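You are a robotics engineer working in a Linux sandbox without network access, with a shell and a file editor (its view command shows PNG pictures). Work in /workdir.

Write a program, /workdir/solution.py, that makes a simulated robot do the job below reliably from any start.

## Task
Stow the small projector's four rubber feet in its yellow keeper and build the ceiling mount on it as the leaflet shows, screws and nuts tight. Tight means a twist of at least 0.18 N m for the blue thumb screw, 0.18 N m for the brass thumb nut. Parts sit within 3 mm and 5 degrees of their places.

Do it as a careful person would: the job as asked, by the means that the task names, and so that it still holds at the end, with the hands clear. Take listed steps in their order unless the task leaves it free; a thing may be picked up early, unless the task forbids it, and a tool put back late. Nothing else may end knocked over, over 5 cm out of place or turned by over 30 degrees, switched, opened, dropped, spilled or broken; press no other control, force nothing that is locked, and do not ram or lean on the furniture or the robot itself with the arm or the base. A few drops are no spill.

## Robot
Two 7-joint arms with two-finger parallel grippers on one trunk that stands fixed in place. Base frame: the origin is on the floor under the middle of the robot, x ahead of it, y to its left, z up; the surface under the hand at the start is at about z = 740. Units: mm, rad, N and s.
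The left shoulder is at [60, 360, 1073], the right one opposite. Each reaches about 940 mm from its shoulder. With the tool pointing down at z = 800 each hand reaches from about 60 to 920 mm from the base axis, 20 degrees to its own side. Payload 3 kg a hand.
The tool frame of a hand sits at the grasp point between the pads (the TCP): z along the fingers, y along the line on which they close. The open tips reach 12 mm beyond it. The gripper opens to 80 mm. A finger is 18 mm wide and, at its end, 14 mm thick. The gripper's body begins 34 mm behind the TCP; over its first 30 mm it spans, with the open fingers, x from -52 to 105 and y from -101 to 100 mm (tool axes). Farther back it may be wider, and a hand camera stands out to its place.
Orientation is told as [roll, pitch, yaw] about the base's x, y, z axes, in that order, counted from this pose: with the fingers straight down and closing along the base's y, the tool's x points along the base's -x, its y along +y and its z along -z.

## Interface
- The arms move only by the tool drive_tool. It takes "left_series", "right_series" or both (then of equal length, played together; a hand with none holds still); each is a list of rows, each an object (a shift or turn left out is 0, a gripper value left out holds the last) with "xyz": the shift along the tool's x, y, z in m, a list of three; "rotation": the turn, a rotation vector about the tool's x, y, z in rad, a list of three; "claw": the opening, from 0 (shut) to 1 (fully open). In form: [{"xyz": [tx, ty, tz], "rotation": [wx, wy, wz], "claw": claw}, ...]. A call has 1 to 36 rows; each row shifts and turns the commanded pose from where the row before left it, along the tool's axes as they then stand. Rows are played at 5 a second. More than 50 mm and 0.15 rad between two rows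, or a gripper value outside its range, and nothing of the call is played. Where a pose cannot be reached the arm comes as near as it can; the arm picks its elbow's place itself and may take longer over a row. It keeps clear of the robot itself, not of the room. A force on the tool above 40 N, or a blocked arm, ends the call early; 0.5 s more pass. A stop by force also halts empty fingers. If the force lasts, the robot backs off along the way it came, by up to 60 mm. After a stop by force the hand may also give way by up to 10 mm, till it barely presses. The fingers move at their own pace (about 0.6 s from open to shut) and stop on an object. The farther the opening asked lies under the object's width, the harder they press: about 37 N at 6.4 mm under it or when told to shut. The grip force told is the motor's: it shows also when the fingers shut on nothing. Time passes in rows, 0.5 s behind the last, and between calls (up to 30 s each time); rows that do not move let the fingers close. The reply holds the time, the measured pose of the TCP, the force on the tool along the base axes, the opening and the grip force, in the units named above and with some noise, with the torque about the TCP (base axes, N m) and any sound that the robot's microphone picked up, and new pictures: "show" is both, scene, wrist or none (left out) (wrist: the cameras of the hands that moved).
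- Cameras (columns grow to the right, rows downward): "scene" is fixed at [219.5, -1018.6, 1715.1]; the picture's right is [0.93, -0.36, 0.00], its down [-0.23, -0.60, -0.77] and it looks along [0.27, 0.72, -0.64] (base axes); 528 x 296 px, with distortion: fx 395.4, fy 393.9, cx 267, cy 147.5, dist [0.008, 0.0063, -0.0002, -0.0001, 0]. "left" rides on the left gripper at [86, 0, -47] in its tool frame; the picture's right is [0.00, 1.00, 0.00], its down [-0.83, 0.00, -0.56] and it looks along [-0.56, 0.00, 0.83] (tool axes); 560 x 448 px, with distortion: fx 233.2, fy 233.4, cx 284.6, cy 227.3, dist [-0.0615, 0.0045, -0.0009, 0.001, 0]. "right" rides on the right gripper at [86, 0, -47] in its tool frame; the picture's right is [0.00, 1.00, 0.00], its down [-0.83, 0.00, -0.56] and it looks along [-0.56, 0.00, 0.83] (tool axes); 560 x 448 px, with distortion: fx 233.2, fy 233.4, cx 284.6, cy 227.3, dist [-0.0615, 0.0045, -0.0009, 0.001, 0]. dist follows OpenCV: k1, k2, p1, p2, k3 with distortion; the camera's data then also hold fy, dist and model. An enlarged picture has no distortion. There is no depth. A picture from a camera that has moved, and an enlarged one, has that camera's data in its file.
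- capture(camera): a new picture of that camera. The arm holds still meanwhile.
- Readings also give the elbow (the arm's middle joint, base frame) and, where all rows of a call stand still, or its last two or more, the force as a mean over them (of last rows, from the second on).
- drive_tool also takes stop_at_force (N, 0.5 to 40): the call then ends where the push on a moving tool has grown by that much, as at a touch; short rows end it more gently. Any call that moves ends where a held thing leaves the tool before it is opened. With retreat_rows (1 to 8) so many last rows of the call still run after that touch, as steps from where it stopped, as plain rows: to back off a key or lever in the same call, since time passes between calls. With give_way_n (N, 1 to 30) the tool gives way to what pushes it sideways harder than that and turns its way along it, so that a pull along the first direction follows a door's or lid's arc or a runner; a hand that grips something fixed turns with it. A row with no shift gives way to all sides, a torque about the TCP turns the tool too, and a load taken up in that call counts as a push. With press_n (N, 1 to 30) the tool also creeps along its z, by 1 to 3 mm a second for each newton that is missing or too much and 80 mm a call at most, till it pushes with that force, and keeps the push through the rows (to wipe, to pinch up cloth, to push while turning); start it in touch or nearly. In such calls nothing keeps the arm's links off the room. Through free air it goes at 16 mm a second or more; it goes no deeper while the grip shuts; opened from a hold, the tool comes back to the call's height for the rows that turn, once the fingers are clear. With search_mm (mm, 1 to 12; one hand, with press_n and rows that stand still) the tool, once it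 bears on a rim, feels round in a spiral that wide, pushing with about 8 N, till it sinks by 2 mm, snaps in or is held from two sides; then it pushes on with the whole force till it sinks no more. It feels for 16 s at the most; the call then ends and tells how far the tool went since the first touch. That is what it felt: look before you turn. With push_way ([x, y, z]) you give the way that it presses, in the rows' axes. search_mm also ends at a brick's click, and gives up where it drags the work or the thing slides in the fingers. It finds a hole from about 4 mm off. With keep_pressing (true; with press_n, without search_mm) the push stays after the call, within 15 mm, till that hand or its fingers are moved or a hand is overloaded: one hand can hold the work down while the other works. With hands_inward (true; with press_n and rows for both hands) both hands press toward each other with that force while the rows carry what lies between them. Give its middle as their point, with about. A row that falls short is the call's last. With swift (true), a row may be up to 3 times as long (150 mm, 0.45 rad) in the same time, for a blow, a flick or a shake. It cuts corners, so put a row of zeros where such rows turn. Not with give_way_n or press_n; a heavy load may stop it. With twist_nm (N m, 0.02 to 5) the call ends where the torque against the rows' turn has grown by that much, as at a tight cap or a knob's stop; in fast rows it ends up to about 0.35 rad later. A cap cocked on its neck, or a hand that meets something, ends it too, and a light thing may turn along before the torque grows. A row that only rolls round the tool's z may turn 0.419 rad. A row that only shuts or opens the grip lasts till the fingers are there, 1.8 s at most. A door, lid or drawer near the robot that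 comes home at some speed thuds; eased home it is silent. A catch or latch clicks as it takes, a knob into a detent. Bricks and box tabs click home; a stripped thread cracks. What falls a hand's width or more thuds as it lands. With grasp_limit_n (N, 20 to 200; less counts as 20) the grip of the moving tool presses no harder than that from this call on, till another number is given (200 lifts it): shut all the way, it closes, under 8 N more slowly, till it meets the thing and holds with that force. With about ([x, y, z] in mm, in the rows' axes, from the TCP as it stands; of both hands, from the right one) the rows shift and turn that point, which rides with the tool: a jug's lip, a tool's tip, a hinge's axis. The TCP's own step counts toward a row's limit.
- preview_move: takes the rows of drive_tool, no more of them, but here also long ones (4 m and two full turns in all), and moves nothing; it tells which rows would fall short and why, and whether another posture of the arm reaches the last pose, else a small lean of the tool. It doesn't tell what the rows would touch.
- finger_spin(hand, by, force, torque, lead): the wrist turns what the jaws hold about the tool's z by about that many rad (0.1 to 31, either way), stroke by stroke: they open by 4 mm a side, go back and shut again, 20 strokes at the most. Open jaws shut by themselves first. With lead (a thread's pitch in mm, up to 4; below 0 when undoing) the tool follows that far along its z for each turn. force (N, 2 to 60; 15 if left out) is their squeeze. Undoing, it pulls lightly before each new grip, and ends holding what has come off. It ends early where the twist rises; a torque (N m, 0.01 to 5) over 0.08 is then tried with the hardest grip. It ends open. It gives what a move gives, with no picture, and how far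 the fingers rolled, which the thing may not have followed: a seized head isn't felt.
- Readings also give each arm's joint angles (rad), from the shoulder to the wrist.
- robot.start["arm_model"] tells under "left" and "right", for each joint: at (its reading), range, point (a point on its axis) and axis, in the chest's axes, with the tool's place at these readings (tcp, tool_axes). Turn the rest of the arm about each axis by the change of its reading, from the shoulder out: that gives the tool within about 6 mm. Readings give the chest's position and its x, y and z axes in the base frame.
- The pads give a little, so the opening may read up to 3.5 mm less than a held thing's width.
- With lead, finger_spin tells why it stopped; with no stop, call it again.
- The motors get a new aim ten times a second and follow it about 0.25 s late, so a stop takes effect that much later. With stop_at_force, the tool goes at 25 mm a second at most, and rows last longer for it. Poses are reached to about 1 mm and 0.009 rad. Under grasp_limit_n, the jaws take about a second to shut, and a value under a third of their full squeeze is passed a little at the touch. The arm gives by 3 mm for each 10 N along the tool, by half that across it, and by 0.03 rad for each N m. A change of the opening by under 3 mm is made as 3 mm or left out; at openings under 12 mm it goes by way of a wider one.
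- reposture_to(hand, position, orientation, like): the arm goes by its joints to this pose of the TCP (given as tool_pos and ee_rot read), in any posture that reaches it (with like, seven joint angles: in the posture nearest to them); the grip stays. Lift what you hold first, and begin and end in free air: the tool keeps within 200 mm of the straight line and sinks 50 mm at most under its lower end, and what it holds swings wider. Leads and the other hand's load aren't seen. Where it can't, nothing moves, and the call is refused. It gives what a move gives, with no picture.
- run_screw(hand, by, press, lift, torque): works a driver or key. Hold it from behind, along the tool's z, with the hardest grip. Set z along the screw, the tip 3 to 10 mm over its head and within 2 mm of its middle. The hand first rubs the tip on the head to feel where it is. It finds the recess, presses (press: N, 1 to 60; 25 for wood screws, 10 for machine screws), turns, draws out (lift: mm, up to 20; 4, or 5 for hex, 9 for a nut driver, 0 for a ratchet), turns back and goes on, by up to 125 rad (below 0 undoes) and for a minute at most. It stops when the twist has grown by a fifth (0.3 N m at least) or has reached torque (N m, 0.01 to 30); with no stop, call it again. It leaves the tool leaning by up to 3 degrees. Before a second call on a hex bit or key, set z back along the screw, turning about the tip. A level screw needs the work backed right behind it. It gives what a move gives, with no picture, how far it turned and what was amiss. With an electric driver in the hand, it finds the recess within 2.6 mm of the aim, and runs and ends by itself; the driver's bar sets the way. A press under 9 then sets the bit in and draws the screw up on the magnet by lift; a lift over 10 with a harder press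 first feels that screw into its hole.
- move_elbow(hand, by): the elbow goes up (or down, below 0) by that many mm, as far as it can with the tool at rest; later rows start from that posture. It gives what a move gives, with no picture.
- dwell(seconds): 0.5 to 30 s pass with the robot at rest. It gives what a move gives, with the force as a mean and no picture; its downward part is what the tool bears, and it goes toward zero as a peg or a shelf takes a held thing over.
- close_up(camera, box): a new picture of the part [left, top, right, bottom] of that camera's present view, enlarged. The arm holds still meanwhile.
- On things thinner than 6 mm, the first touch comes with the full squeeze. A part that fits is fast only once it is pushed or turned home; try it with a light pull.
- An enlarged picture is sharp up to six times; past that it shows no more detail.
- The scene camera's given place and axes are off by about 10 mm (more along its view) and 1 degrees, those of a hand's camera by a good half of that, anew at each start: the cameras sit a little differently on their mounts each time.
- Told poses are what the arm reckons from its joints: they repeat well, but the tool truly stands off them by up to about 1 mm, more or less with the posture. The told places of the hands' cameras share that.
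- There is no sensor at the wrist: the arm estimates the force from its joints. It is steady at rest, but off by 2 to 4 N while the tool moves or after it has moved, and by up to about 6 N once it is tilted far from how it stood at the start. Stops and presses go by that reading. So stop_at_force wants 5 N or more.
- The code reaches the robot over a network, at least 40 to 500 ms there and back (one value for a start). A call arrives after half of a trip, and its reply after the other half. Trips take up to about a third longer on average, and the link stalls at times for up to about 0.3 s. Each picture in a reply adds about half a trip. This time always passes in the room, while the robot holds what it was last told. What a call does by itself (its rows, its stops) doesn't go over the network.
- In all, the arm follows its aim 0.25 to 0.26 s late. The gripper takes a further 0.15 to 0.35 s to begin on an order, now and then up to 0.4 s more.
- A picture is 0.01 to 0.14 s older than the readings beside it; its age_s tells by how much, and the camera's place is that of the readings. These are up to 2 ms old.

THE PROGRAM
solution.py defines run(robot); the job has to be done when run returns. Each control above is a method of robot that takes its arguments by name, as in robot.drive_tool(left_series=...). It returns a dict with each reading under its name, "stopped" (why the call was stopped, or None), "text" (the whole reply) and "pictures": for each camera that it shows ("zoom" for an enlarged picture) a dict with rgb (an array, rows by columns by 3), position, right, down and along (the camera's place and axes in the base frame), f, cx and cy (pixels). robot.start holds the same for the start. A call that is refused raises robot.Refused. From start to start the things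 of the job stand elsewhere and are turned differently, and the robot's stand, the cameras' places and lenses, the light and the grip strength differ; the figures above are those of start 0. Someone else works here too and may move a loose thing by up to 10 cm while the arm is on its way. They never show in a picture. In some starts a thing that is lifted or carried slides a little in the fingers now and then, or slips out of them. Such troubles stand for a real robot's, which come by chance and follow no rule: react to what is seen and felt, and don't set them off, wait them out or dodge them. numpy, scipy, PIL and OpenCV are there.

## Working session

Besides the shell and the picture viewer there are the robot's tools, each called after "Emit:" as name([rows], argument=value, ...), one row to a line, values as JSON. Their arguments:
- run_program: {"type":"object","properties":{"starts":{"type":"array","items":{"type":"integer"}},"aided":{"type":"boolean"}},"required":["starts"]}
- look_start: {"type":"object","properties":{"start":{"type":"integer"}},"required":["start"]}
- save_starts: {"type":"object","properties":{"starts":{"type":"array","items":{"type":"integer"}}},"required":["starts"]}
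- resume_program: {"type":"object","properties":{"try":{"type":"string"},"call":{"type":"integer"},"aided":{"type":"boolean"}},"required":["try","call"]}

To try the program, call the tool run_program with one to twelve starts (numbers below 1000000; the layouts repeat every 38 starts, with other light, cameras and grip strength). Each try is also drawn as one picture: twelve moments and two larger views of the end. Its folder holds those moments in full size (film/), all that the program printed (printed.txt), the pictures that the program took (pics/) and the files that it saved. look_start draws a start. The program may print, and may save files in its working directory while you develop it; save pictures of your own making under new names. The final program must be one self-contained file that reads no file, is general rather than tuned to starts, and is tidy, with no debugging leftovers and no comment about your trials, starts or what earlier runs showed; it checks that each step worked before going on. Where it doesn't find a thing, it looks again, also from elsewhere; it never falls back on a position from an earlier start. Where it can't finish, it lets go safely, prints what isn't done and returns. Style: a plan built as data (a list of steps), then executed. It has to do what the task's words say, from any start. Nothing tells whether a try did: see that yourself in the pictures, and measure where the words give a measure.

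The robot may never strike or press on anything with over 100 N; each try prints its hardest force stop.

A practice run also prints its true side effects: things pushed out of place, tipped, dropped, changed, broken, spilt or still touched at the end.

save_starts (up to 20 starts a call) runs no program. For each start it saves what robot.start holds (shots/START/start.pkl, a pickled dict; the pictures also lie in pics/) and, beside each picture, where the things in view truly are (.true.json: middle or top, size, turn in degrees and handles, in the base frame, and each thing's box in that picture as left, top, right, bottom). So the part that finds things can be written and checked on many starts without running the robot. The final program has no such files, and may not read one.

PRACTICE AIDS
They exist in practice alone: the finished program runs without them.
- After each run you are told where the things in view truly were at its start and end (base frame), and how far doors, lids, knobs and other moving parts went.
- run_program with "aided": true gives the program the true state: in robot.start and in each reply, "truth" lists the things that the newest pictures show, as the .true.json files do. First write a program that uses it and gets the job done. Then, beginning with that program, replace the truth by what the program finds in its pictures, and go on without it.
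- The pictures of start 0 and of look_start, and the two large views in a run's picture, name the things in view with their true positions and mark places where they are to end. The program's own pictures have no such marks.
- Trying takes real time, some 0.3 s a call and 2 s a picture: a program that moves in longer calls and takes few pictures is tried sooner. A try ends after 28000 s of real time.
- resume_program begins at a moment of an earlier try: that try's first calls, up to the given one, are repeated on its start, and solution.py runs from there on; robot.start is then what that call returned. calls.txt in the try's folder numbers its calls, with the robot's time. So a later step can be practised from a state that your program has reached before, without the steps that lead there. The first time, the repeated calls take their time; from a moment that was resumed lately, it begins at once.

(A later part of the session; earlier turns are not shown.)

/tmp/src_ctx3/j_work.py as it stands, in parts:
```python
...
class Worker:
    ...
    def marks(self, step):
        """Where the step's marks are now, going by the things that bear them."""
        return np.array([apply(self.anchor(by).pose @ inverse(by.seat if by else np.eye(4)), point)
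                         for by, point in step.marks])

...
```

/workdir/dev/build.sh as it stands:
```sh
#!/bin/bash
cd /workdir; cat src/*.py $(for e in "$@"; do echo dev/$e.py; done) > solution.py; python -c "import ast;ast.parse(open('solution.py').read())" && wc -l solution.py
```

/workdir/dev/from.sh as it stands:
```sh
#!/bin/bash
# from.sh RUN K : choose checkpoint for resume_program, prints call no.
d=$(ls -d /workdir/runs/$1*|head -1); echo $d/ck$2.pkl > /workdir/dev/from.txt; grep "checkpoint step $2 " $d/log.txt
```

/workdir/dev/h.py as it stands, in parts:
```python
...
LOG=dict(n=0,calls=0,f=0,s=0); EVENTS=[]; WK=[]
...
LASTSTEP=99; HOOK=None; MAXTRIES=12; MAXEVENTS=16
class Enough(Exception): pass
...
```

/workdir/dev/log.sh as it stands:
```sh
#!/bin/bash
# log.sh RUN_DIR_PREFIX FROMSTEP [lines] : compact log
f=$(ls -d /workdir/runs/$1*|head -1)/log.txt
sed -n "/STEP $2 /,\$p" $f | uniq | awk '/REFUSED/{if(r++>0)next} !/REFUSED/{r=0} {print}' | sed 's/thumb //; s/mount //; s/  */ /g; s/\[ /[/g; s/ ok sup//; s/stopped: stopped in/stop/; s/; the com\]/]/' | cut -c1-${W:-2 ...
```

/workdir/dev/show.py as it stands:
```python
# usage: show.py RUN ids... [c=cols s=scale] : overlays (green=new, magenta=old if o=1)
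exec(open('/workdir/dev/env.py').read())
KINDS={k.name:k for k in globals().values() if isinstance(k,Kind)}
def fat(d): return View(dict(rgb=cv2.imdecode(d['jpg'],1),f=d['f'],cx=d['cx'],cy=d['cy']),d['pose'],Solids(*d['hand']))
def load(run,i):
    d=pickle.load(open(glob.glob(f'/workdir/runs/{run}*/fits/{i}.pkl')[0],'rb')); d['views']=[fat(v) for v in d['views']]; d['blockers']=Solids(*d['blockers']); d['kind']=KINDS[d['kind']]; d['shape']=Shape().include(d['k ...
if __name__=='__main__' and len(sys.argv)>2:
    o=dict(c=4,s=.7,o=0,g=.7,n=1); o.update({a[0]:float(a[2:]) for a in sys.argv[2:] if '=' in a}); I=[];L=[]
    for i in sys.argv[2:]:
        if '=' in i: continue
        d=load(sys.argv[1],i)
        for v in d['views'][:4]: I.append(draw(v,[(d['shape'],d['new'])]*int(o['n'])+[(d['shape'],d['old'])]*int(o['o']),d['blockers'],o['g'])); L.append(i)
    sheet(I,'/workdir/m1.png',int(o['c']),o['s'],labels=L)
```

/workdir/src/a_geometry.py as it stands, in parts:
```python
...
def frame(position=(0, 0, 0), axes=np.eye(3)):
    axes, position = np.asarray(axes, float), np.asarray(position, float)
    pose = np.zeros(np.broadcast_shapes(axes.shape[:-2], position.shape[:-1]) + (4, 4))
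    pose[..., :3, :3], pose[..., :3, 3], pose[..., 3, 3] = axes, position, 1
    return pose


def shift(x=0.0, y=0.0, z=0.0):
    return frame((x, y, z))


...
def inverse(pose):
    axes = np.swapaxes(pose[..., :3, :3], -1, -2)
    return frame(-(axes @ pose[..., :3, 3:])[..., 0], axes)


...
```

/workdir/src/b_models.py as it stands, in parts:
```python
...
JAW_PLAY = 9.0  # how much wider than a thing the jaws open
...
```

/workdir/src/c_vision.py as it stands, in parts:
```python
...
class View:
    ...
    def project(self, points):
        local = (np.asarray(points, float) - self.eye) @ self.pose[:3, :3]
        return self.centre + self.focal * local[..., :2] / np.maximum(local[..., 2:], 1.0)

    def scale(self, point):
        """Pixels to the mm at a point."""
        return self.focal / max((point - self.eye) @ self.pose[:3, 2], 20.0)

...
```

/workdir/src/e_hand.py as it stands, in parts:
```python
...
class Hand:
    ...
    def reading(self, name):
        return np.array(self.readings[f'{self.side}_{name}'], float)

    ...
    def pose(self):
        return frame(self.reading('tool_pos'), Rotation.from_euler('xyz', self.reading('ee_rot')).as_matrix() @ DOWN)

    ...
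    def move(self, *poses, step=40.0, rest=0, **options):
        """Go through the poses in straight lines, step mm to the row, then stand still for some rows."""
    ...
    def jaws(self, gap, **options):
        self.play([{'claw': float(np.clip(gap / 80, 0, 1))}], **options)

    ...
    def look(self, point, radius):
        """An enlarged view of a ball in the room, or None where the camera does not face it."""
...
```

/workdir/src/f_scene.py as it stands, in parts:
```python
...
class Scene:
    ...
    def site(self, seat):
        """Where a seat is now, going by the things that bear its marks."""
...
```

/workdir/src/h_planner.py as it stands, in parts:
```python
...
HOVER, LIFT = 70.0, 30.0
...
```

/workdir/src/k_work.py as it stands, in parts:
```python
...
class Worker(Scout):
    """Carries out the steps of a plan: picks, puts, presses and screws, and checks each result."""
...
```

```bash
cd /workdir; grep -h strokes runs/031_start1/log.txt runs/031_start24/log.txt | cut -c1-330; W=170 bash dev/log.sh 031_start1 29 60
```

```text
   strokes 22 0/18 13/13 *0/-1 9/1 -5/8 -17/-8 -11/7 5/-10 -2/-2 -15/6 10/7 -5/-4 3/-5 8/3 -9/8 3/-6 0/9 -5/2 -7/5 6/-2 44/12 *28/-10 [-1.   1.1  0.9]
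   strokes 2 21/10 *33/3 [-0.8  1.9  0. ]
   strokes 21 11/13 0/-5 -1/1 1/5 0/5 2/0 -5/17 0/-6 -17/3 -2/4 5/8 3/0 2/-4 0/10 -9/-5 -14/-6 0/-2 11/-5 0/-4 25/6 *27/-5 [-2.3 -0.2  1.4]
   strokes 22 8/1 5/0 -2/5 10/1 5/28 13/5 *4/8 -7/10 0/2 4/11 12/10 *-4/-6 -20/-4 -2/7 -13/-9 3/8 1/6 -12/-8 -8/-3 7/1 31/4 *35/4 [-0.6  0.8  1.9]
   strokes 22 -7/8 5/7 17/8 *-1/21 0/-5 -6/7 -10/10 15/8 *2/4 7/-6 0/21 -1/18 -9/-12 10/-2 -6/4 -11/5 0/7 -1/4 0/-3 6/3 40/-2 *28/6 [-2.3  0.7  0.7]
   strokes 36 23/-8 *2/6 -12/12 -1/5 20/-3 *6/8 5/12 0/4 9/1 11/15 -3/2 -4/6 3/1 4/-6 7/-2 10/-5 -9/20 2/0 1/4 2/10 0/4 0/16 -3/-5 -5/-9 1/14 -18/9 -6/1 14/6 *5/1 10/5 -6/9 7/4 -4/7 8/3 13/7 *20/12 [-0.6  0.9 -1.2]
   strokes 31 16/7 *4/10 13/7 *1/4 11/-4 11/9 26/1 *8/-3 13/10 *12/23 13/8 *4/14 1/13 13/11 *4/10 10/-8 8/0 10/6 9/21 28/9 *7/3 13/11 *5/8 16/13 *3/7 4/2 0/10 1/16 16/15 *15/13 *28/8 [-1.1  0.6  1.6]
   strokes 19 19/8 *7/13 8/21 3/11 10/6 17/1 *13/2 *1/17 15/11 *10/25 13/2 *4/15 3/11 6/6 3/8 10/10 1/7 26/11 *20/13 [ 0.  -1.1  1.4]
   strokes 6 14/23 *4/9 11/7 6/22 20/12 *28/20 [ 0.7 -1.   2.1]
   strokes 3 5/-5 23/2 *29/9 [ 0.5 -0.3  2.3]
   strokes 2 64/17 *40/16 [ 0.2 -0.5  1.5]
   strokes 2 30/-9 *38/19 [ 1.5 -2.3  1.3]
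   strokes 2 50/9 *37/13 [ 0.4 -1.4  1.4]
   strokes 2 50/15 *31/1 [-0.4 -0.4  3. ]
   strokes 2 25/16 *32/4 [ 0.4 -1.2  1.2]
   strokes 2 32/22 *36/13 [ 0.1 -1.5  2.5]
   strokes 2 35/26 *34/3 [-0.2 -0.7  2.8]
   strokes 2 55/6 *45/7 [0.5 0.1 1.1]
   strokes 2 30/-4 *26/-7 [ 0.3 -1.3  2. ]
   strokes 2 35/14 *35/-6 [ 0.6 -1.6  1.2]
STEP 29 place the drop post in the clevis
 sits False out -110.91 aside 374.80 angle 55.7
 transfer drop post left [862. 305. 784.] -> [636. 6. 851.] final lean [10, 10] w 50.0 cpu 88
 fit#218 sight drop post 0.90 n 255 d [-0.55 0.07 0.25] rot 0.1
 gap 49.8
 fit#219 measure_hold drop post 0.82 n 272 d [0.03 -0.17 0.04] rot 0.5
 fit#220 measure_projector projector 0.64 n 855 d [0.24 0.17 -0.25] rot 0.1
 fit#221 measure_site disc 0.65 n 423 d [-0.01 -0.13 0.03] rot 0.0
 fit#222 measure_site disc 0.64 n 424 d [0.07 0.18 0. ] rot 0.0
 fit#223 measure_hold drop post 0.90 n 274 d [-0.09 -0.02 0.02] rot 0.2
 lowered NO TOUCH [0. -0.59 0.71] [-2.2 1.3 4.3]
 fit#224 measure_projector projector 0.74 n 232 d [-0.32 -0.3 0.28] rot 0.0
 fit#225 measure_projector projector 0.67 n 455 d [0.21 0.1 0.08] rot 0.0
 fit#226 measure_site disc 0.73 n 189 d [-0.04 -0.01 0.06] rot 0.0
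 fit#227 measure_site disc 0.73/0.74 n 191 d [0.08 0.06 0.01] rot 0.1
 fit#228 measure_seated drop post 0.87 n 233 d [0.18 -0.09 0.61] rot 0.3
 sits True out 0.61 aside 0.21 angle 0.3
 fit#229 measure_seated drop post 0.86 n 233 d [0.18 -0.36 0.13] rot 0.2
== checkpoint step 30 call 1167 t 1532.0 cpu 90
STEP 30 place the locking pin through the post
 sits False out -48.05 aside 363.03 angle 177.3
 PULL left [636.63 4.99 739.8 ] -> [610.09 -22.57 739.8 ] 4 deg cpu 129
 fit#230 measure_projector projector 0.69 n 367 d [0.05 0.14 -0.45] rot 0.1
 gap 25.3
 fit#231 locate_projector projector 0.21/0.78 n 843 d [9.1 10.52 -1.11] rot 0.7
 projector moved by 15.5
 sits False out -13.66 aside 347.35 angle 177.0
 PULL left [619.25 -11.75 738.24] -> [606.78 -27.39 738.24] 0 deg cpu 134
 fit#232 measure_projector projector 0.68/0.69 n 369 d [0.64 0.55 0.9 ] rot 0.0
 gap 25.4
 fit#233 locate_projector projector 0.24/0.78 n 846 d [6.4 8.71 -0.71] rot 0.6
 projector moved by 12.0
 sits False out -11.51 aside 341.27 angle 177.2
 PULL left [613.82 -18.02 738.43] -> [601.49 -33.77 738.44] 0 deg cpu 138
 fit#234 measure_projector projector 0.68 n 373 d [0.57 0.37 0.78] rot 0.0
 gap 25.3
 fit#235 locate_projector projector 0.24/0.78 n 844 d [5.49 8.69 -0.35] rot 0.3
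 projector moved by 11.0
 sits False out -7.25 aside 334.95 angle 177.4
 transfer locking pin right [601. -338. 762.] -> [626. -24. 877.] final lean [28, 33] w 16.0 cpu 140
 fit#236 sight locking pin 0.62 n 249 d [-0.01 1.18 0.84] rot 1.5
 gap 15.5
 fit#237 measure_hold locking pin 0.66/0.67 n 306 d [0.04 0.07 0.75] rot 0.7
 REFUSED after 1256 reposture_to was refused: it found no way there; nothing moved right [0.19 0.49 0.04 1.68 -0.2 0.93 -1.13] -> [0.26 1.09 0.23 0.75 0.22 1.69 0.35]
 SETBACK sb1 call 1258: the right arm finds no clear path @ place>travel>follow_path>follow_path>follow_path>follow_path
 transfer locking pin right [729. -246. 1062.] -> [397. -251. 748.] STOP lean [8, 21] w 16.0 cpu 142
 fit#238 measure_hold locking pin 0.58 n 306 d [-0.12 -0. 0.05] rot 0.3
 lowered touch [0.35 0.46 0.05] [-1.7 -2. -2.4]
 fit#239 sight locking pin 0.59/0.64 n 335 d [1.8 0.37 -0.62] rot 2.7
 sits False out -218.30 aside 270.82 angle 33.5
 transfer locking pin right [392. -254. 747.] -> [626. -24. 877.] final lean [24, 33] w 16.0 cpu 143
 fit#240 sight locking pin 0.69 n 317 d [-0.68 -0.2 0.43] rot 2.1
 gap 15.7
 fit#241 measure_hold locking pin 0.67 n 307 d [-0.07 -0.12 1.3 ] rot 2.2
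 SETBACK sb2 call 1274: the right arm finds no clear path @ place>travel>follow_path
 transfer locking pin right [391. -254. 778.] -> [397. -251. 748.] STOP lean [26, 20] w 16.0 cpu 144
 fit#242 measure_hold locking pin 0.69 n 305 d [-0.05 -0.12 0.31] rot 0.5
 lowered touch [-0.17 0.35 -0.16] [-0.2 -0.8 -2.1]
 fit#243 sight locking pin 0.57/0.70 n 334 d [1.9 -0.77 -0.23] rot 4.8
 sits False out -218.68 aside 271.83 angle 31.9
```

```bash
cd /workdir && W=150 bash dev/log.sh 031_start24 14 135 | grep -v -E "measure_hold|gap|measure_projector"
```

```text
STEP 14 place arm 1 on its spacers
 sits False out -87.74 aside 107.85 angle 19.2
 transfer arm left [575. 527. 757.] -> [561. 234. 847.] final lean [11, 0] w 5.9 cpu 79
 fit#88 sight arm 0.85 n 448 d [0.67 -0.46 -0.19] rot 0.2
 fit#91 measure_site spacer 0.86 n 166 d [0.05 -0.15 0.01] rot 0.0
 fit#92 measure_site spacer 0.87 n 144 d [-0. 0.04 0.01] rot 0.0
 lowered NO TOUCH [0.18 0.39 0.35] [1. 0.3 4.3]
 fit#96 measure_site spacer UNCLEAR sup 0.90 n 11 d [0.07 -0.06 -0. ] rot 0.0
 fit#97 measure_site spacer UNCLEAR sup 0.00 n 0 d [0. 0. 0.] rot 0.0
 fit#98 measure_seated arm 0.88 n 448 d [-0.04 -0.17 0.24] rot 0.4
 sits True out 0.24 aside 0.18 angle 0.4
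 fit#99 measure_seated arm 0.87 n 448 d [-0.07 -0.19 0.03] rot 0.0
== checkpoint step 15 call 458 t 622.0 cpu 80
STEP 15 place arm 2 on its spacers
 sits False out -88.08 aside 263.57 angle 178.8
 transfer arm left [543. 363. 757.] -> [566. 122. 848.] final lean [19, 0] w 5.9 cpu 80
 fit#100 sight arm 0.80 n 447 d [0.32 -0.27 -0.09] rot 0.7
 fit#103 measure_site spacer 0.83 n 159 d [0.02 0.22 0.03] rot 0.0
 fit#104 measure_site spacer 0.88 n 171 d [-0.03 -0.08 0.03] rot 0.0
 lowered NO TOUCH [-0.22 0.28 0. ] [-0.3 0. 7.6]
 fit#108 measure_site spacer UNCLEAR sup 0.72/0.82 n 14 d [-0.15 0.22 -0. ] rot 0.0
 fit#109 measure_site spacer 0.86 n 63 d [-0.1 -0.17 0.03] rot 0.0
 fit#110 measure_seated arm 0.76 n 447 d [-0.11 -0.07 0.47] rot 0.5
 sits True out 0.47 aside 0.13 angle 0.5
 fit#111 measure_seated arm 0.75 n 447 d [0.01 0.02 0.1 ] rot 0.1
== checkpoint step 16 call 484 t 655.2 cpu 82
STEP 16 place screw 1 in its socket
 sits False out -92.60 aside 310.19 angle 90.0
 transfer screw left [312. 117. 753.] -> [488. 276. 847.] final lean [30, 60] w 25.8 cpu 82
 fit#112 sight screw 0.78 n 251 d [-0.26 0.14 0.36] rot 1.3
 fit#115 measure_site spacer 0.84 n 35 d [-0.06 -0.04 0. ] rot 0.0
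 lowered touch [0.14 0.17 0.32] [0.4 -2.5 3.9]
 fit#118 measure_site spacer 0.87 n 36 d [0.03 -0.59 -0. ] rot 0.0
 fit#119 measure_seated screw 0.82 n 202 d [-0.04 0.2 0.09] rot 0.4
 sits True out 3.29 aside 0.20 angle 0.4
== checkpoint step 17 call 507 t 690.9 cpu 83
STEP 17 place screw 2 in its socket
 sits False out -93.38 aside 169.50 angle 90.0
 transfer screw left [547. -230. 752.] -> [632. 281. 848.] final lean [30, 59] w 25.8 cpu 84
 fit#120 sight screw 0.72 n 218 d [-0.18 -0.19 0.49] rot 0.3
 fit#123 measure_site spacer 0.89 n 35 d [-0.07 -0.18 0. ] rot 0.0
 lowered NO TOUCH [0.62 0.05 -0.83] [0.1 -3.1 6.3]
 fit#127 measure_site spacer 0.91 n 38 d [0.34 -0.11 0.03] rot 0.0
 fit#128 measure_seated screw 0.80 n 177 d [0.02 0.14 -0.31] rot 0.6
 sits True out 2.89 aside 0.14 angle 0.6
== checkpoint step 18 call 535 t 728.8 cpu 86
STEP 18 place screw 3 in its socket
 sits False out -93.40 aside 218.47 angle 90.0
 transfer screw left [795. 235. 753.] -> [377. -226. 752.] STOP lean [1, 0] w 25.8 cpu 87
 fit#129 sight screw 0.66 n 263 d [-0.14 0.17 -0.05] rot 0.9
 lowered NO TOUCH [0.05 -0.59 0.61] [0. -0.2 4.1]
 fit#132 sight screw 0.21/0.62 n 263 d [-0.53 -2.37 -0.11] rot 0.7
 sits False out -93.87 aside 407.61 angle 90.6
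 transfer screw right [375. -228. 752.] -> [639. 82. 848.] final lean [45, 44] w 25.8 cpu 88
 fit#133 sight screw 0.82 n 258 d [0.12 -0.22 0.22] rot 1.9
 fit#136 measure_site spacer 0.91 n 82 d [-0.68 -0.1 0.02] rot 0.0
 lowered NO TOUCH [0.27 -1.26 -0.23] [-2.3 -3.7 8.3]
 fit#140 measure_site spacer 0.78 n 33 d [0.05 -0.04 -0. ] rot 0.0
 fit#141 measure_seated screw 0.83 n 194 d [-0.18 0.13 0.44] rot 0.2
 sits True out 3.64 aside 0.22 angle 0.2
== checkpoint step 19 call 578 t 793.0 cpu 89
STEP 19 place screw 4 in its socket
 sits False out -93.00 aside 308.72 angle 89.7
 transfer screw left [802. 65. 753.] -> [494. 76. 848.] final lean [16, 89] w 25.8 cpu 90
 fit#142 sight screw 0.62 n 266 d [-0.46 -0.41 0.13] rot 0.1
 fit#145 measure_site spacer 0.94 n 56 d [0.08 0.35 -0. ] rot 0.0
 lowered touch [-0.43 -0.24 -0.17] [0.1 -4.7 0.3]
 fit#148 measure_site spacer 0.68 n 46 d [0.21 -0.05 -0.04] rot 0.0
 fit#149 measure_seated screw 0.69 n 141 d [-0.28 -0.4 -0.33] rot 0.9
 sits True out 2.87 aside 0.49 angle 0.9
== checkpoint step 20 call 602 t 839.3 cpu 91
STEP 20 tighten screw 1 in its socket
 SETBACK sb1 call 602: no clear way down @ tighten>screw_down>hover_over>hover
 fit#151 measure_site spacer UNCLEAR sup 0.51/0.56 n 8 d [0.27 0.06 0.01] rot 0.0
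 fit#152 measure_seated screw 0.74/0.75 n 118 d [0.16 0.34 -0.06] rot 1.7
 sits True out 3.14 aside 0.37 angle 1.7
 strokes 19 19/8 *7/13 8/21 3/11 10/6 17/1 *13/2 *1/17 15/11 *10/25 13/2 *4/15 3/11 6/6 3/8 10/10 1/7 26/11 *20/13 [0. -1.1 1.4]
 fit#154 measure_site spacer UNCLEAR sup 0.52 n 10 d [-0.3 -0.26 -0.01] rot 0.0
 fit#155 measure_seated screw 0.40/0.72 n 119 d [0.26 0.8 1.54] rot 2.7
 sits True out 1.54 aside 0.84 angle 2.7
 fit#156 measure_seated screw 0.40/0.74 n 116 d [0.9 1.98 0.11] rot 0.0
== checkpoint step 21 call 685 t 965.6 cpu 92
STEP 21 tighten screw 2 in its socket
 fit#158 measure_site spacer UNCLEAR sup 0.86 n 13 d [0.33 0.09 0.01] rot 0.0
 fit#159 measure_seated screw 0.77 n 114 d [-0.37 0.32 0.37] rot 0.3
 sits True out 3.57 aside 0.49 angle 0.3
 strokes 6 14/23 *4/9 11/7 6/22 20/12 *28/20 [0.7 -1. 2.1]
 fit#161 measure_site spacer UNCLEAR sup 0.89 n 14 d [0.77 -0.02 0.03] rot 0.0
 fit#162 measure_seated screw 0.79 n 117 d [-0.02 0.13 2.71] rot 0.5
 sits False out 2.71 aside 0.14 angle 0.5
 sits True out 2.71 aside 0.14 angle 0.5
 fit#164 measure_site spacer UNCLEAR sup 0.89 n 14 d [0.84 -0.05 0.03] rot 0.0
 fit#165 measure_seated screw 0.78 n 118 d [-0.08 0.23 -0.08] rot 0.3
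```

```bash
cd /workdir && python dev/show.py 031_start24 119 128 152 155 159 162 c=3 s=.75 n=0
```

```text
(no output)
```

View /workdir/m1.png

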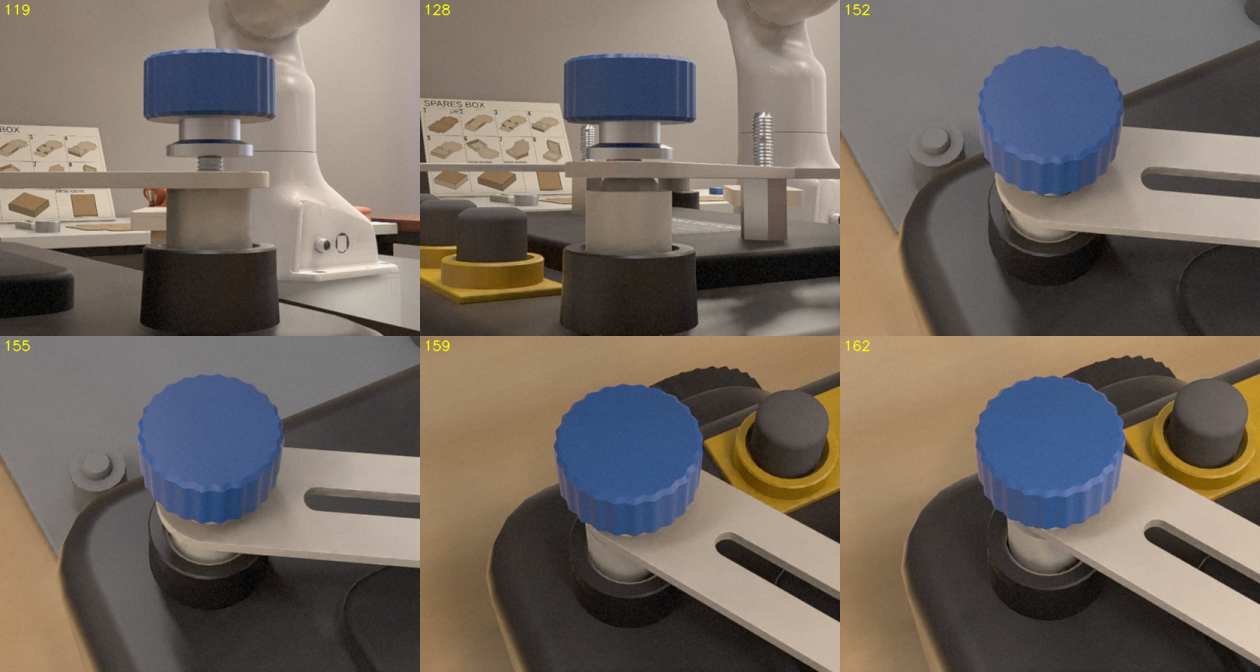

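```bash
cd /workdir && python dev/show.py 031_start24 96 97 98 115 123 127 c=3 s=.75 n=0; grep -A14 "STEP 16" runs/031_start24/log.txt | cut -c1-150 | grep -E "projector|lowered"
```

```text
  fit#114 measure_projector projector ok sup 0.55/0.71 n 462 d [0.24 0.07 0.73] rot 0.0
   lowered touch [0.14 0.17 0.32] [ 0.4 -2.5  3.9]
  fit#117 measure_projector projector ok sup 0.74 n 351 d [0.07 1.07 0.08] rot 0.2
```

View /workdir/m1.png

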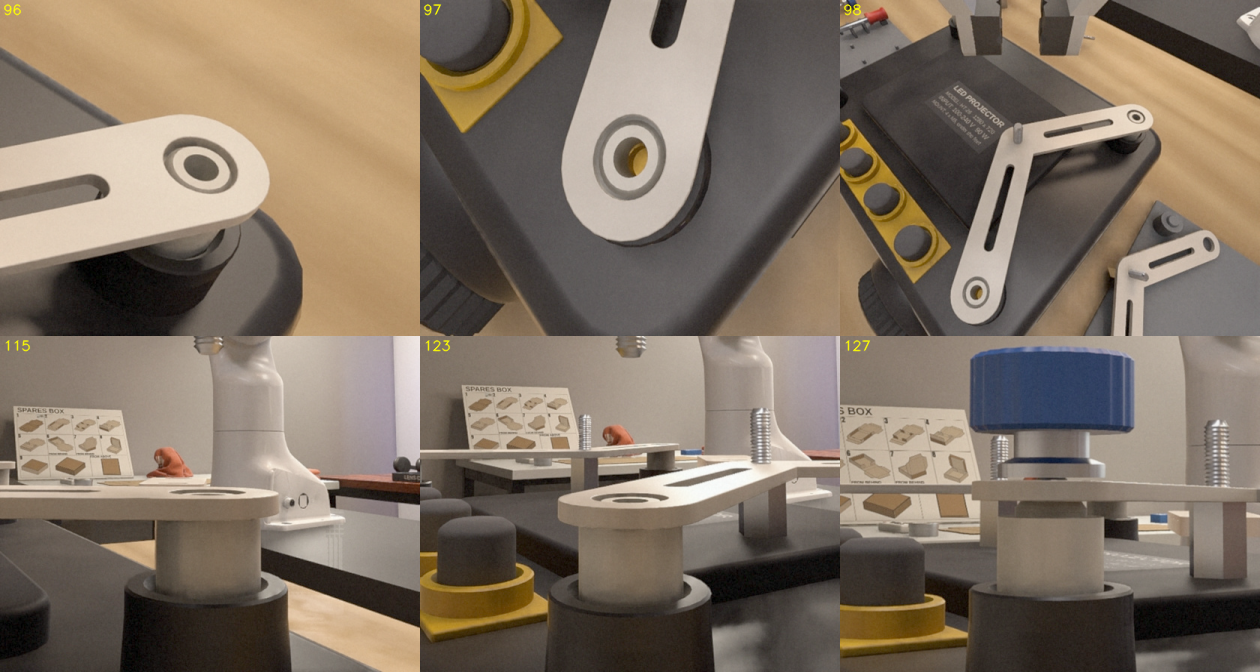

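```bash
cd /workdir
cat > dev/x4.py <<'E'
PICS=[]
def shot(hand,site,label):
    v=hand.look(site.marks[0],22); im=cv2.resize(v.rgb[:,:,::-1].copy(),(400,320)); f=hand.reading('ft_force')
    cv2.putText(im,'%s %.1f F%.0f,%.0f,%.0f'%(label,hand.pose[2,3],*f),(5,20),0,.6,(0,255,255),2); PICS.append(im)
def lower(self,hand,site):
    def tool(height): return frame(-height*site.way)@site.pose@inverse(hand.hold)
    LOG['site']=site
    hand.move(tool(site.depth+8),tool(site.depth+3),step=8,stop_at_force=11); shot(hand,site,'pre')
    for h in (site.depth-4,8,3,0.5,-2):
        st=hand.move(tool(h),step=2.5,stop_at_force=7); shot(hand,site,'h%d'%h)
        if st: break
    return st
Worker.lower=lower
def back_off(self,hand,width):
    hand.jaws(width+JAW_PLAY)
    if 'site' in LOG:
        shot(hand,LOG['site'],'open'); hand.move(hand.pose@shift(z=-10),step=18); shot(hand,LOG['site'],'back10')
    hand.move(hand.pose@shift(z=-HOVER+10),step=18,rest=1)
    if 'site' in LOG:
        shot(hand,LOG['site'],'back'); cv2.imwrite('/workdir/m1.png',np.vstack([np.hstack((PICS+[PICS[0]*0]*9)[i:i+3]) for i in (0,3,6)])); raise Enough()
Worker.back_off=back_off
E
bash dev/build.sh h x4; bash dev/from.sh 031_start24 17
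```

```text
2530 solution.py
== checkpoint step 17 call 507 t 690.9 cpu 83
```

Emit:
resume_program(try="031_start24", call=507)

```text
start 24: the program ran to its end; ended at 738 s after 39 calls; force stops 0; side effects: none; picture: runs/032_start24/film.png
truly, at the start (base frame, mm): small projector middle [585.0, 167.0, 787.0], turned 92.0 degrees; rubber foot middle [650.0, 70.0, 838.0], turned 92.0 degrees; rubber foot middle [506.0, 64.0, 838.0], turned 92.0 degrees; rubber foot middle [642.0, 270.0, 838.0], turned 92.0 degrees; rubber foot middle [498.0, 264.0, 838.0], turned 92.0 degrees; white spacer middle [664.0, -228.0, 749.0], turned -42.0 degrees; white spacer middle [742.0, 186.0, 749.0], turned 21.0 degrees; white spacer middle [682.0, -16.0, 748.0], turned -98.0 degrees; white spacer middle [746.0, 104.0, 749.0], turned -32.0 degrees; mount arm middle [576.0, 528.0, 757.0], turned -136.0 degrees; mount arm middle [544.0, 363.0, 758.0], turned 93.0 degrees; mount disc middle [849.0, -149.0, 764.0], turned 146.0 degrees; drop post middle [773.0, 322.0, 784.0], turned 115.0 degrees; red locking pin middle [547.0, -133.0, 764.0], turned -92.0 degrees; blue thumb screw middle [796.0, 235.0, 753.0], turned 158.0 degrees; blue thumb screw middle [803.0, 65.0, 753.0], turned -157.0 degrees
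truly, at the end (base frame, mm): small projector middle [574.0, 179.0, 787.0], turned 92.0 degrees; rubber foot middle [646.0, 163.0, 831.0], turned 121.0 degrees; rubber foot middle [645.0, 200.0, 831.0], turned 137.0 degrees; rubber foot middle [648.0, 127.0, 831.0], turned 107.0 degrees; rubber foot middle [645.0, 236.0, 831.0], turned 107.0 degrees; white spacer middle [488.0, 276.0, 838.0], turned -21.0 degrees; white spacer middle [639.0, 81.0, 838.0], turned 111.0 degrees; white spacer middle [495.0, 77.0, 838.0], turned 69.0 degrees; white spacer middle [632.0, 280.0, 838.0], turned 91.0 degrees; mount arm middle [561.0, 256.0, 846.0], turned 91.0 degrees; mount arm middle [566.0, 101.0, 846.0], turned -88.0 degrees; mount disc middle [849.0, -149.0, 764.0], turned 146.0 degrees; drop post middle [331.0, -60.0, 784.0], turned 60.0 degrees; red locking pin middle [547.0, -133.0, 764.0], turned -92.0 degrees; blue thumb screw middle [796.0, 235.0, 753.0], turned 158.0 degrees; blue thumb screw middle [803.0, 65.0, 753.0], turned -157.0 degrees
ENOUGH at 17 t 738 cpu 3 |  (0 events)
```

View /workdir/m1.png

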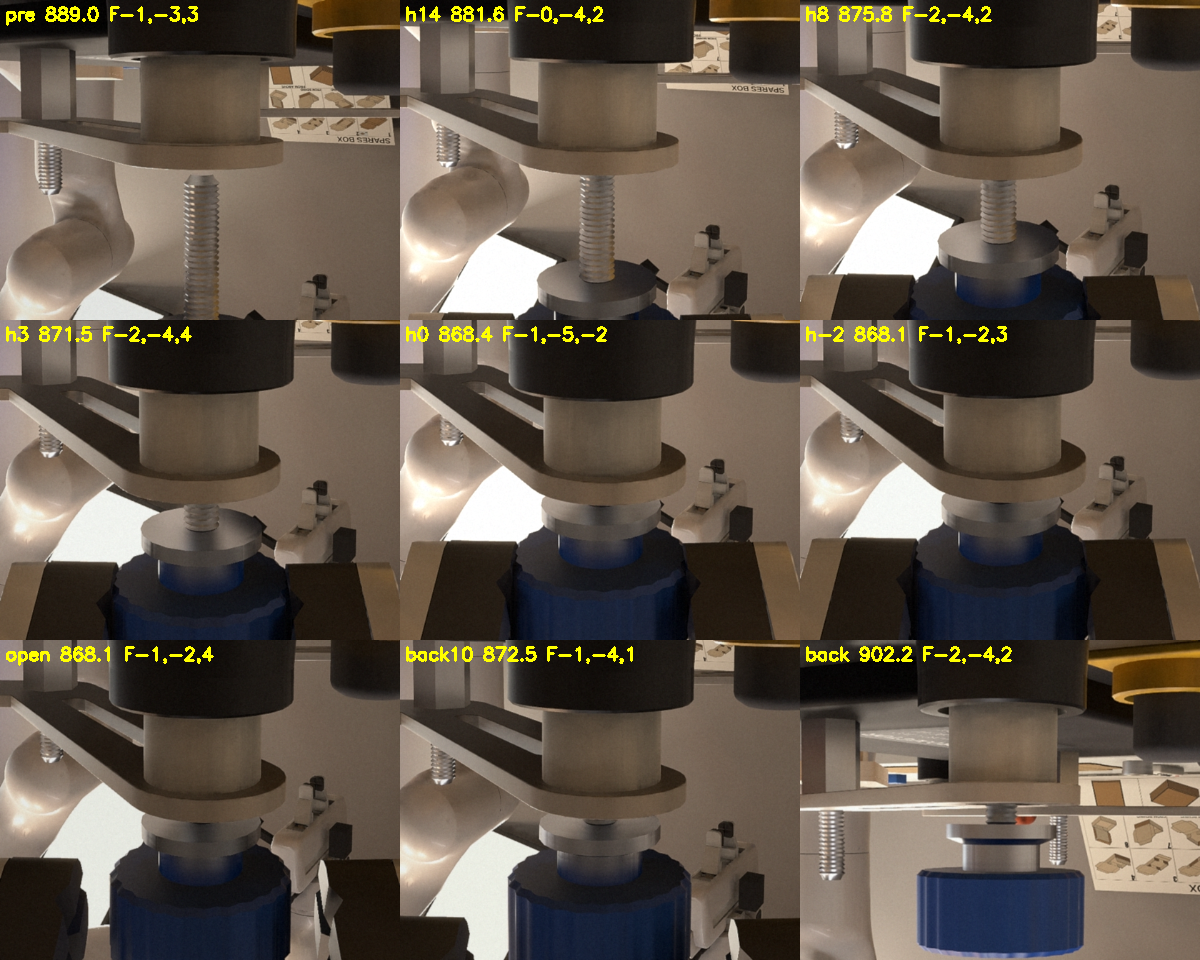

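```bash
cd /workdir; grep -A16 "STEP 17" runs/031_start24/log.txt | cut -c1-150 | grep -E "projector|lowered|hold"; python dev/show.py 031_start24 125 126 c=2 s=.9 n=0
```

```text
  fit#121 measure_hold thumb screw ok sup 0.73 n 233 d [-0.21 -0.14 -0.84] rot 0.1
  fit#122 measure_projector projector ok sup 0.67 n 540 d [-0.18 -0.55 -0.15] rot 0.2
  fit#124 measure_hold thumb screw ok sup 0.72 n 234 d [-0.1 -0.3  0.1] rot 0.2
   lowered NO TOUCH [ 0.62  0.05 -0.83] [ 0.1 -3.1  6.3]
  fit#125 measure_projector projector ok sup 0.54/0.55 n 338 d [ 0.3  -0.09 -0.07] rot 0.1
  fit#126 measure_projector projector ok sup 0.49/0.50 n 478 d [-0.1   0.9   0.22] rot 0.0
```

View /workdir/m1.png

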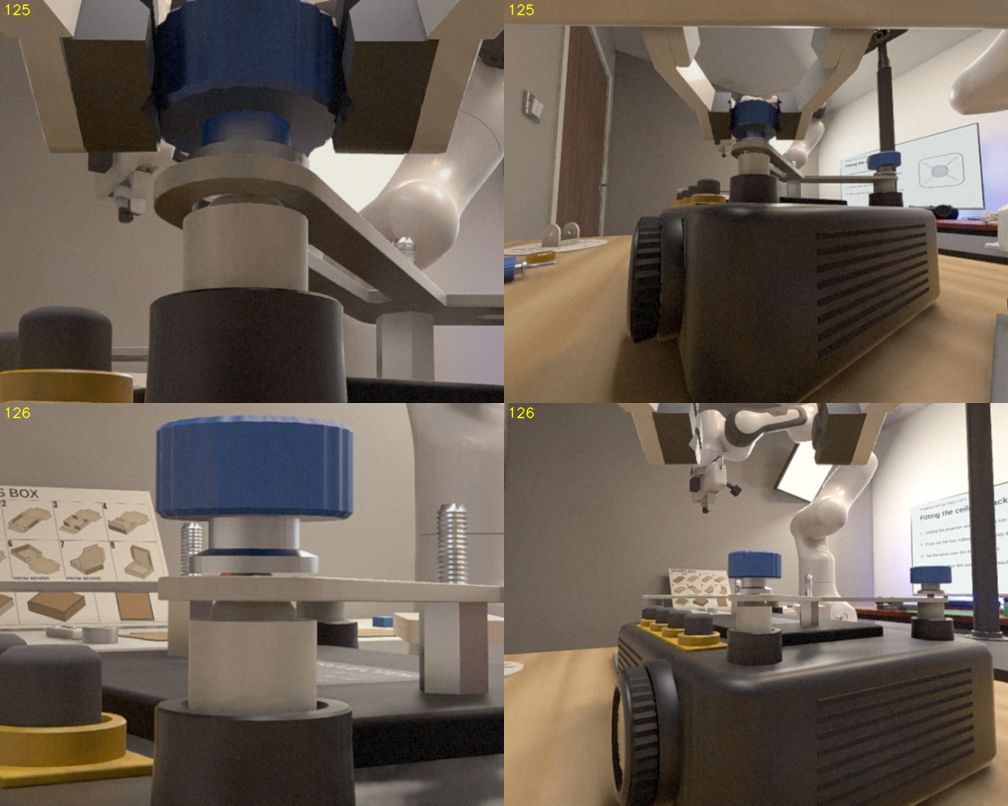

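```bash
cd /workdir
cat > dev/x4.py <<'E'
PICS=[]; OFF=[(0.9,0),(-0.9,0),(0,0.9)]; N=[0]
def shot(hand,site,label):
    v=hand.look(site.marks[0]-3*Z,14); im=v.rgb[:,:,::-1].copy(); p=v.project(site.marks[0]-3*Z); s=v.scale(site.marks[0])
    im=cv2.resize(cv2.getRectSubPix(im,(int(30*s),int(30*s)),tuple(map(float,p))),(200,200)); f=hand.reading('ft_force')
    if v.pose[2,1]>0: im=im[::-1,::-1].copy()
    cv2.putText(im,'%s %.1f F%.0f,%.0f,%.0f'%(label,hand.pose[2,3]-800,*f),(2,14),0,.45,(0,255,255),1); PICS.append(im)
_lower=Worker.lower
def lower(self,hand,site):
    if not len(site.marks): return _lower(self,hand,site)
    o=np.r_[OFF[N[0]],0]; N[0]+=1
    def tool(height): return frame(o-height*site.way)@site.pose@inverse(hand.hold)
    hand.move(tool(site.depth+8),tool(site.depth+3),step=8,stop_at_force=11)
    for h in (12,4,1.5,-0.5,-2.5):
        st=hand.move(tool(h),step=2.5,stop_at_force=9); shot(hand,site,'h%d%s'%(h,'S'*bool(st)))
    hand.jaws(35); shot(hand,site,'open')
    cv2.imwrite('/workdir/m1.png',np.vstack([np.hstack((PICS+[PICS[0]*0]*24)[i:i+6]) for i in (0,6,12)]))
    return True
Worker.lower=lower; LASTSTEP=20
E
bash dev/build.sh h x4
```

```text
2527 solution.py
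```

Emit:
resume_program(try="031_start24", call=507)

```text
start 24: the program ran to its end; ended at 866 s after 127 calls; force stops 0; side effects: none; picture: runs/033_start24/film.png
truly, at the start (base frame, mm): small projector middle [585.0, 167.0, 787.0], turned 92.0 degrees; rubber foot middle [650.0, 70.0, 838.0], turned 92.0 degrees; rubber foot middle [506.0, 64.0, 838.0], turned 92.0 degrees; rubber foot middle [642.0, 270.0, 838.0], turned 92.0 degrees; rubber foot middle [498.0, 264.0, 838.0], turned 92.0 degrees; white spacer middle [664.0, -228.0, 749.0], turned -42.0 degrees; white spacer middle [742.0, 186.0, 749.0], turned 21.0 degrees; white spacer middle [682.0, -16.0, 748.0], turned -98.0 degrees; white spacer middle [746.0, 104.0, 749.0], turned -32.0 degrees; mount arm middle [576.0, 528.0, 757.0], turned -136.0 degrees; mount arm middle [544.0, 363.0, 758.0], turned 93.0 degrees; mount disc middle [849.0, -149.0, 764.0], turned 146.0 degrees; drop post middle [773.0, 322.0, 784.0], turned 115.0 degrees; red locking pin middle [547.0, -133.0, 764.0], turned -92.0 degrees; blue thumb screw middle [796.0, 235.0, 753.0], turned 158.0 degrees; blue thumb screw middle [803.0, 65.0, 753.0], turned -157.0 degrees
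truly, at the end (base frame, mm): small projector middle [574.0, 179.0, 787.0], turned 92.0 degrees; rubber foot middle [646.0, 163.0, 831.0], turned 121.0 degrees; rubber foot middle [645.0, 200.0, 831.0], turned 136.0 degrees; rubber foot middle [648.0, 127.0, 831.0], turned 107.0 degrees; rubber foot middle [645.0, 236.0, 831.0], turned 107.0 degrees; white spacer middle [489.0, 276.0, 838.0], turned -21.0 degrees; white spacer middle [638.0, 82.0, 838.0], turned 107.0 degrees; white spacer middle [494.0, 77.0, 838.0], turned 69.0 degrees; white spacer middle [632.0, 281.0, 838.0], turned 97.0 degrees; mount arm middle [561.0, 256.0, 846.0], turned 91.0 degrees; mount arm middle [566.0, 101.0, 846.0], turned -88.0 degrees; mount disc middle [849.0, -149.0, 764.0], turned 146.0 degrees; drop post middle [331.0, -60.0, 784.0], turned 60.0 degrees; red locking pin middle [547.0, -133.0, 764.0], turned -92.0 degrees; blue thumb screw middle [638.0, 81.0, 849.0], turned -44.0 degrees; blue thumb screw middle [495.0, 77.0, 849.0], turned -161.0 degrees
ENOUGH at 20 t 866 cpu 8 |  (0 events)
```

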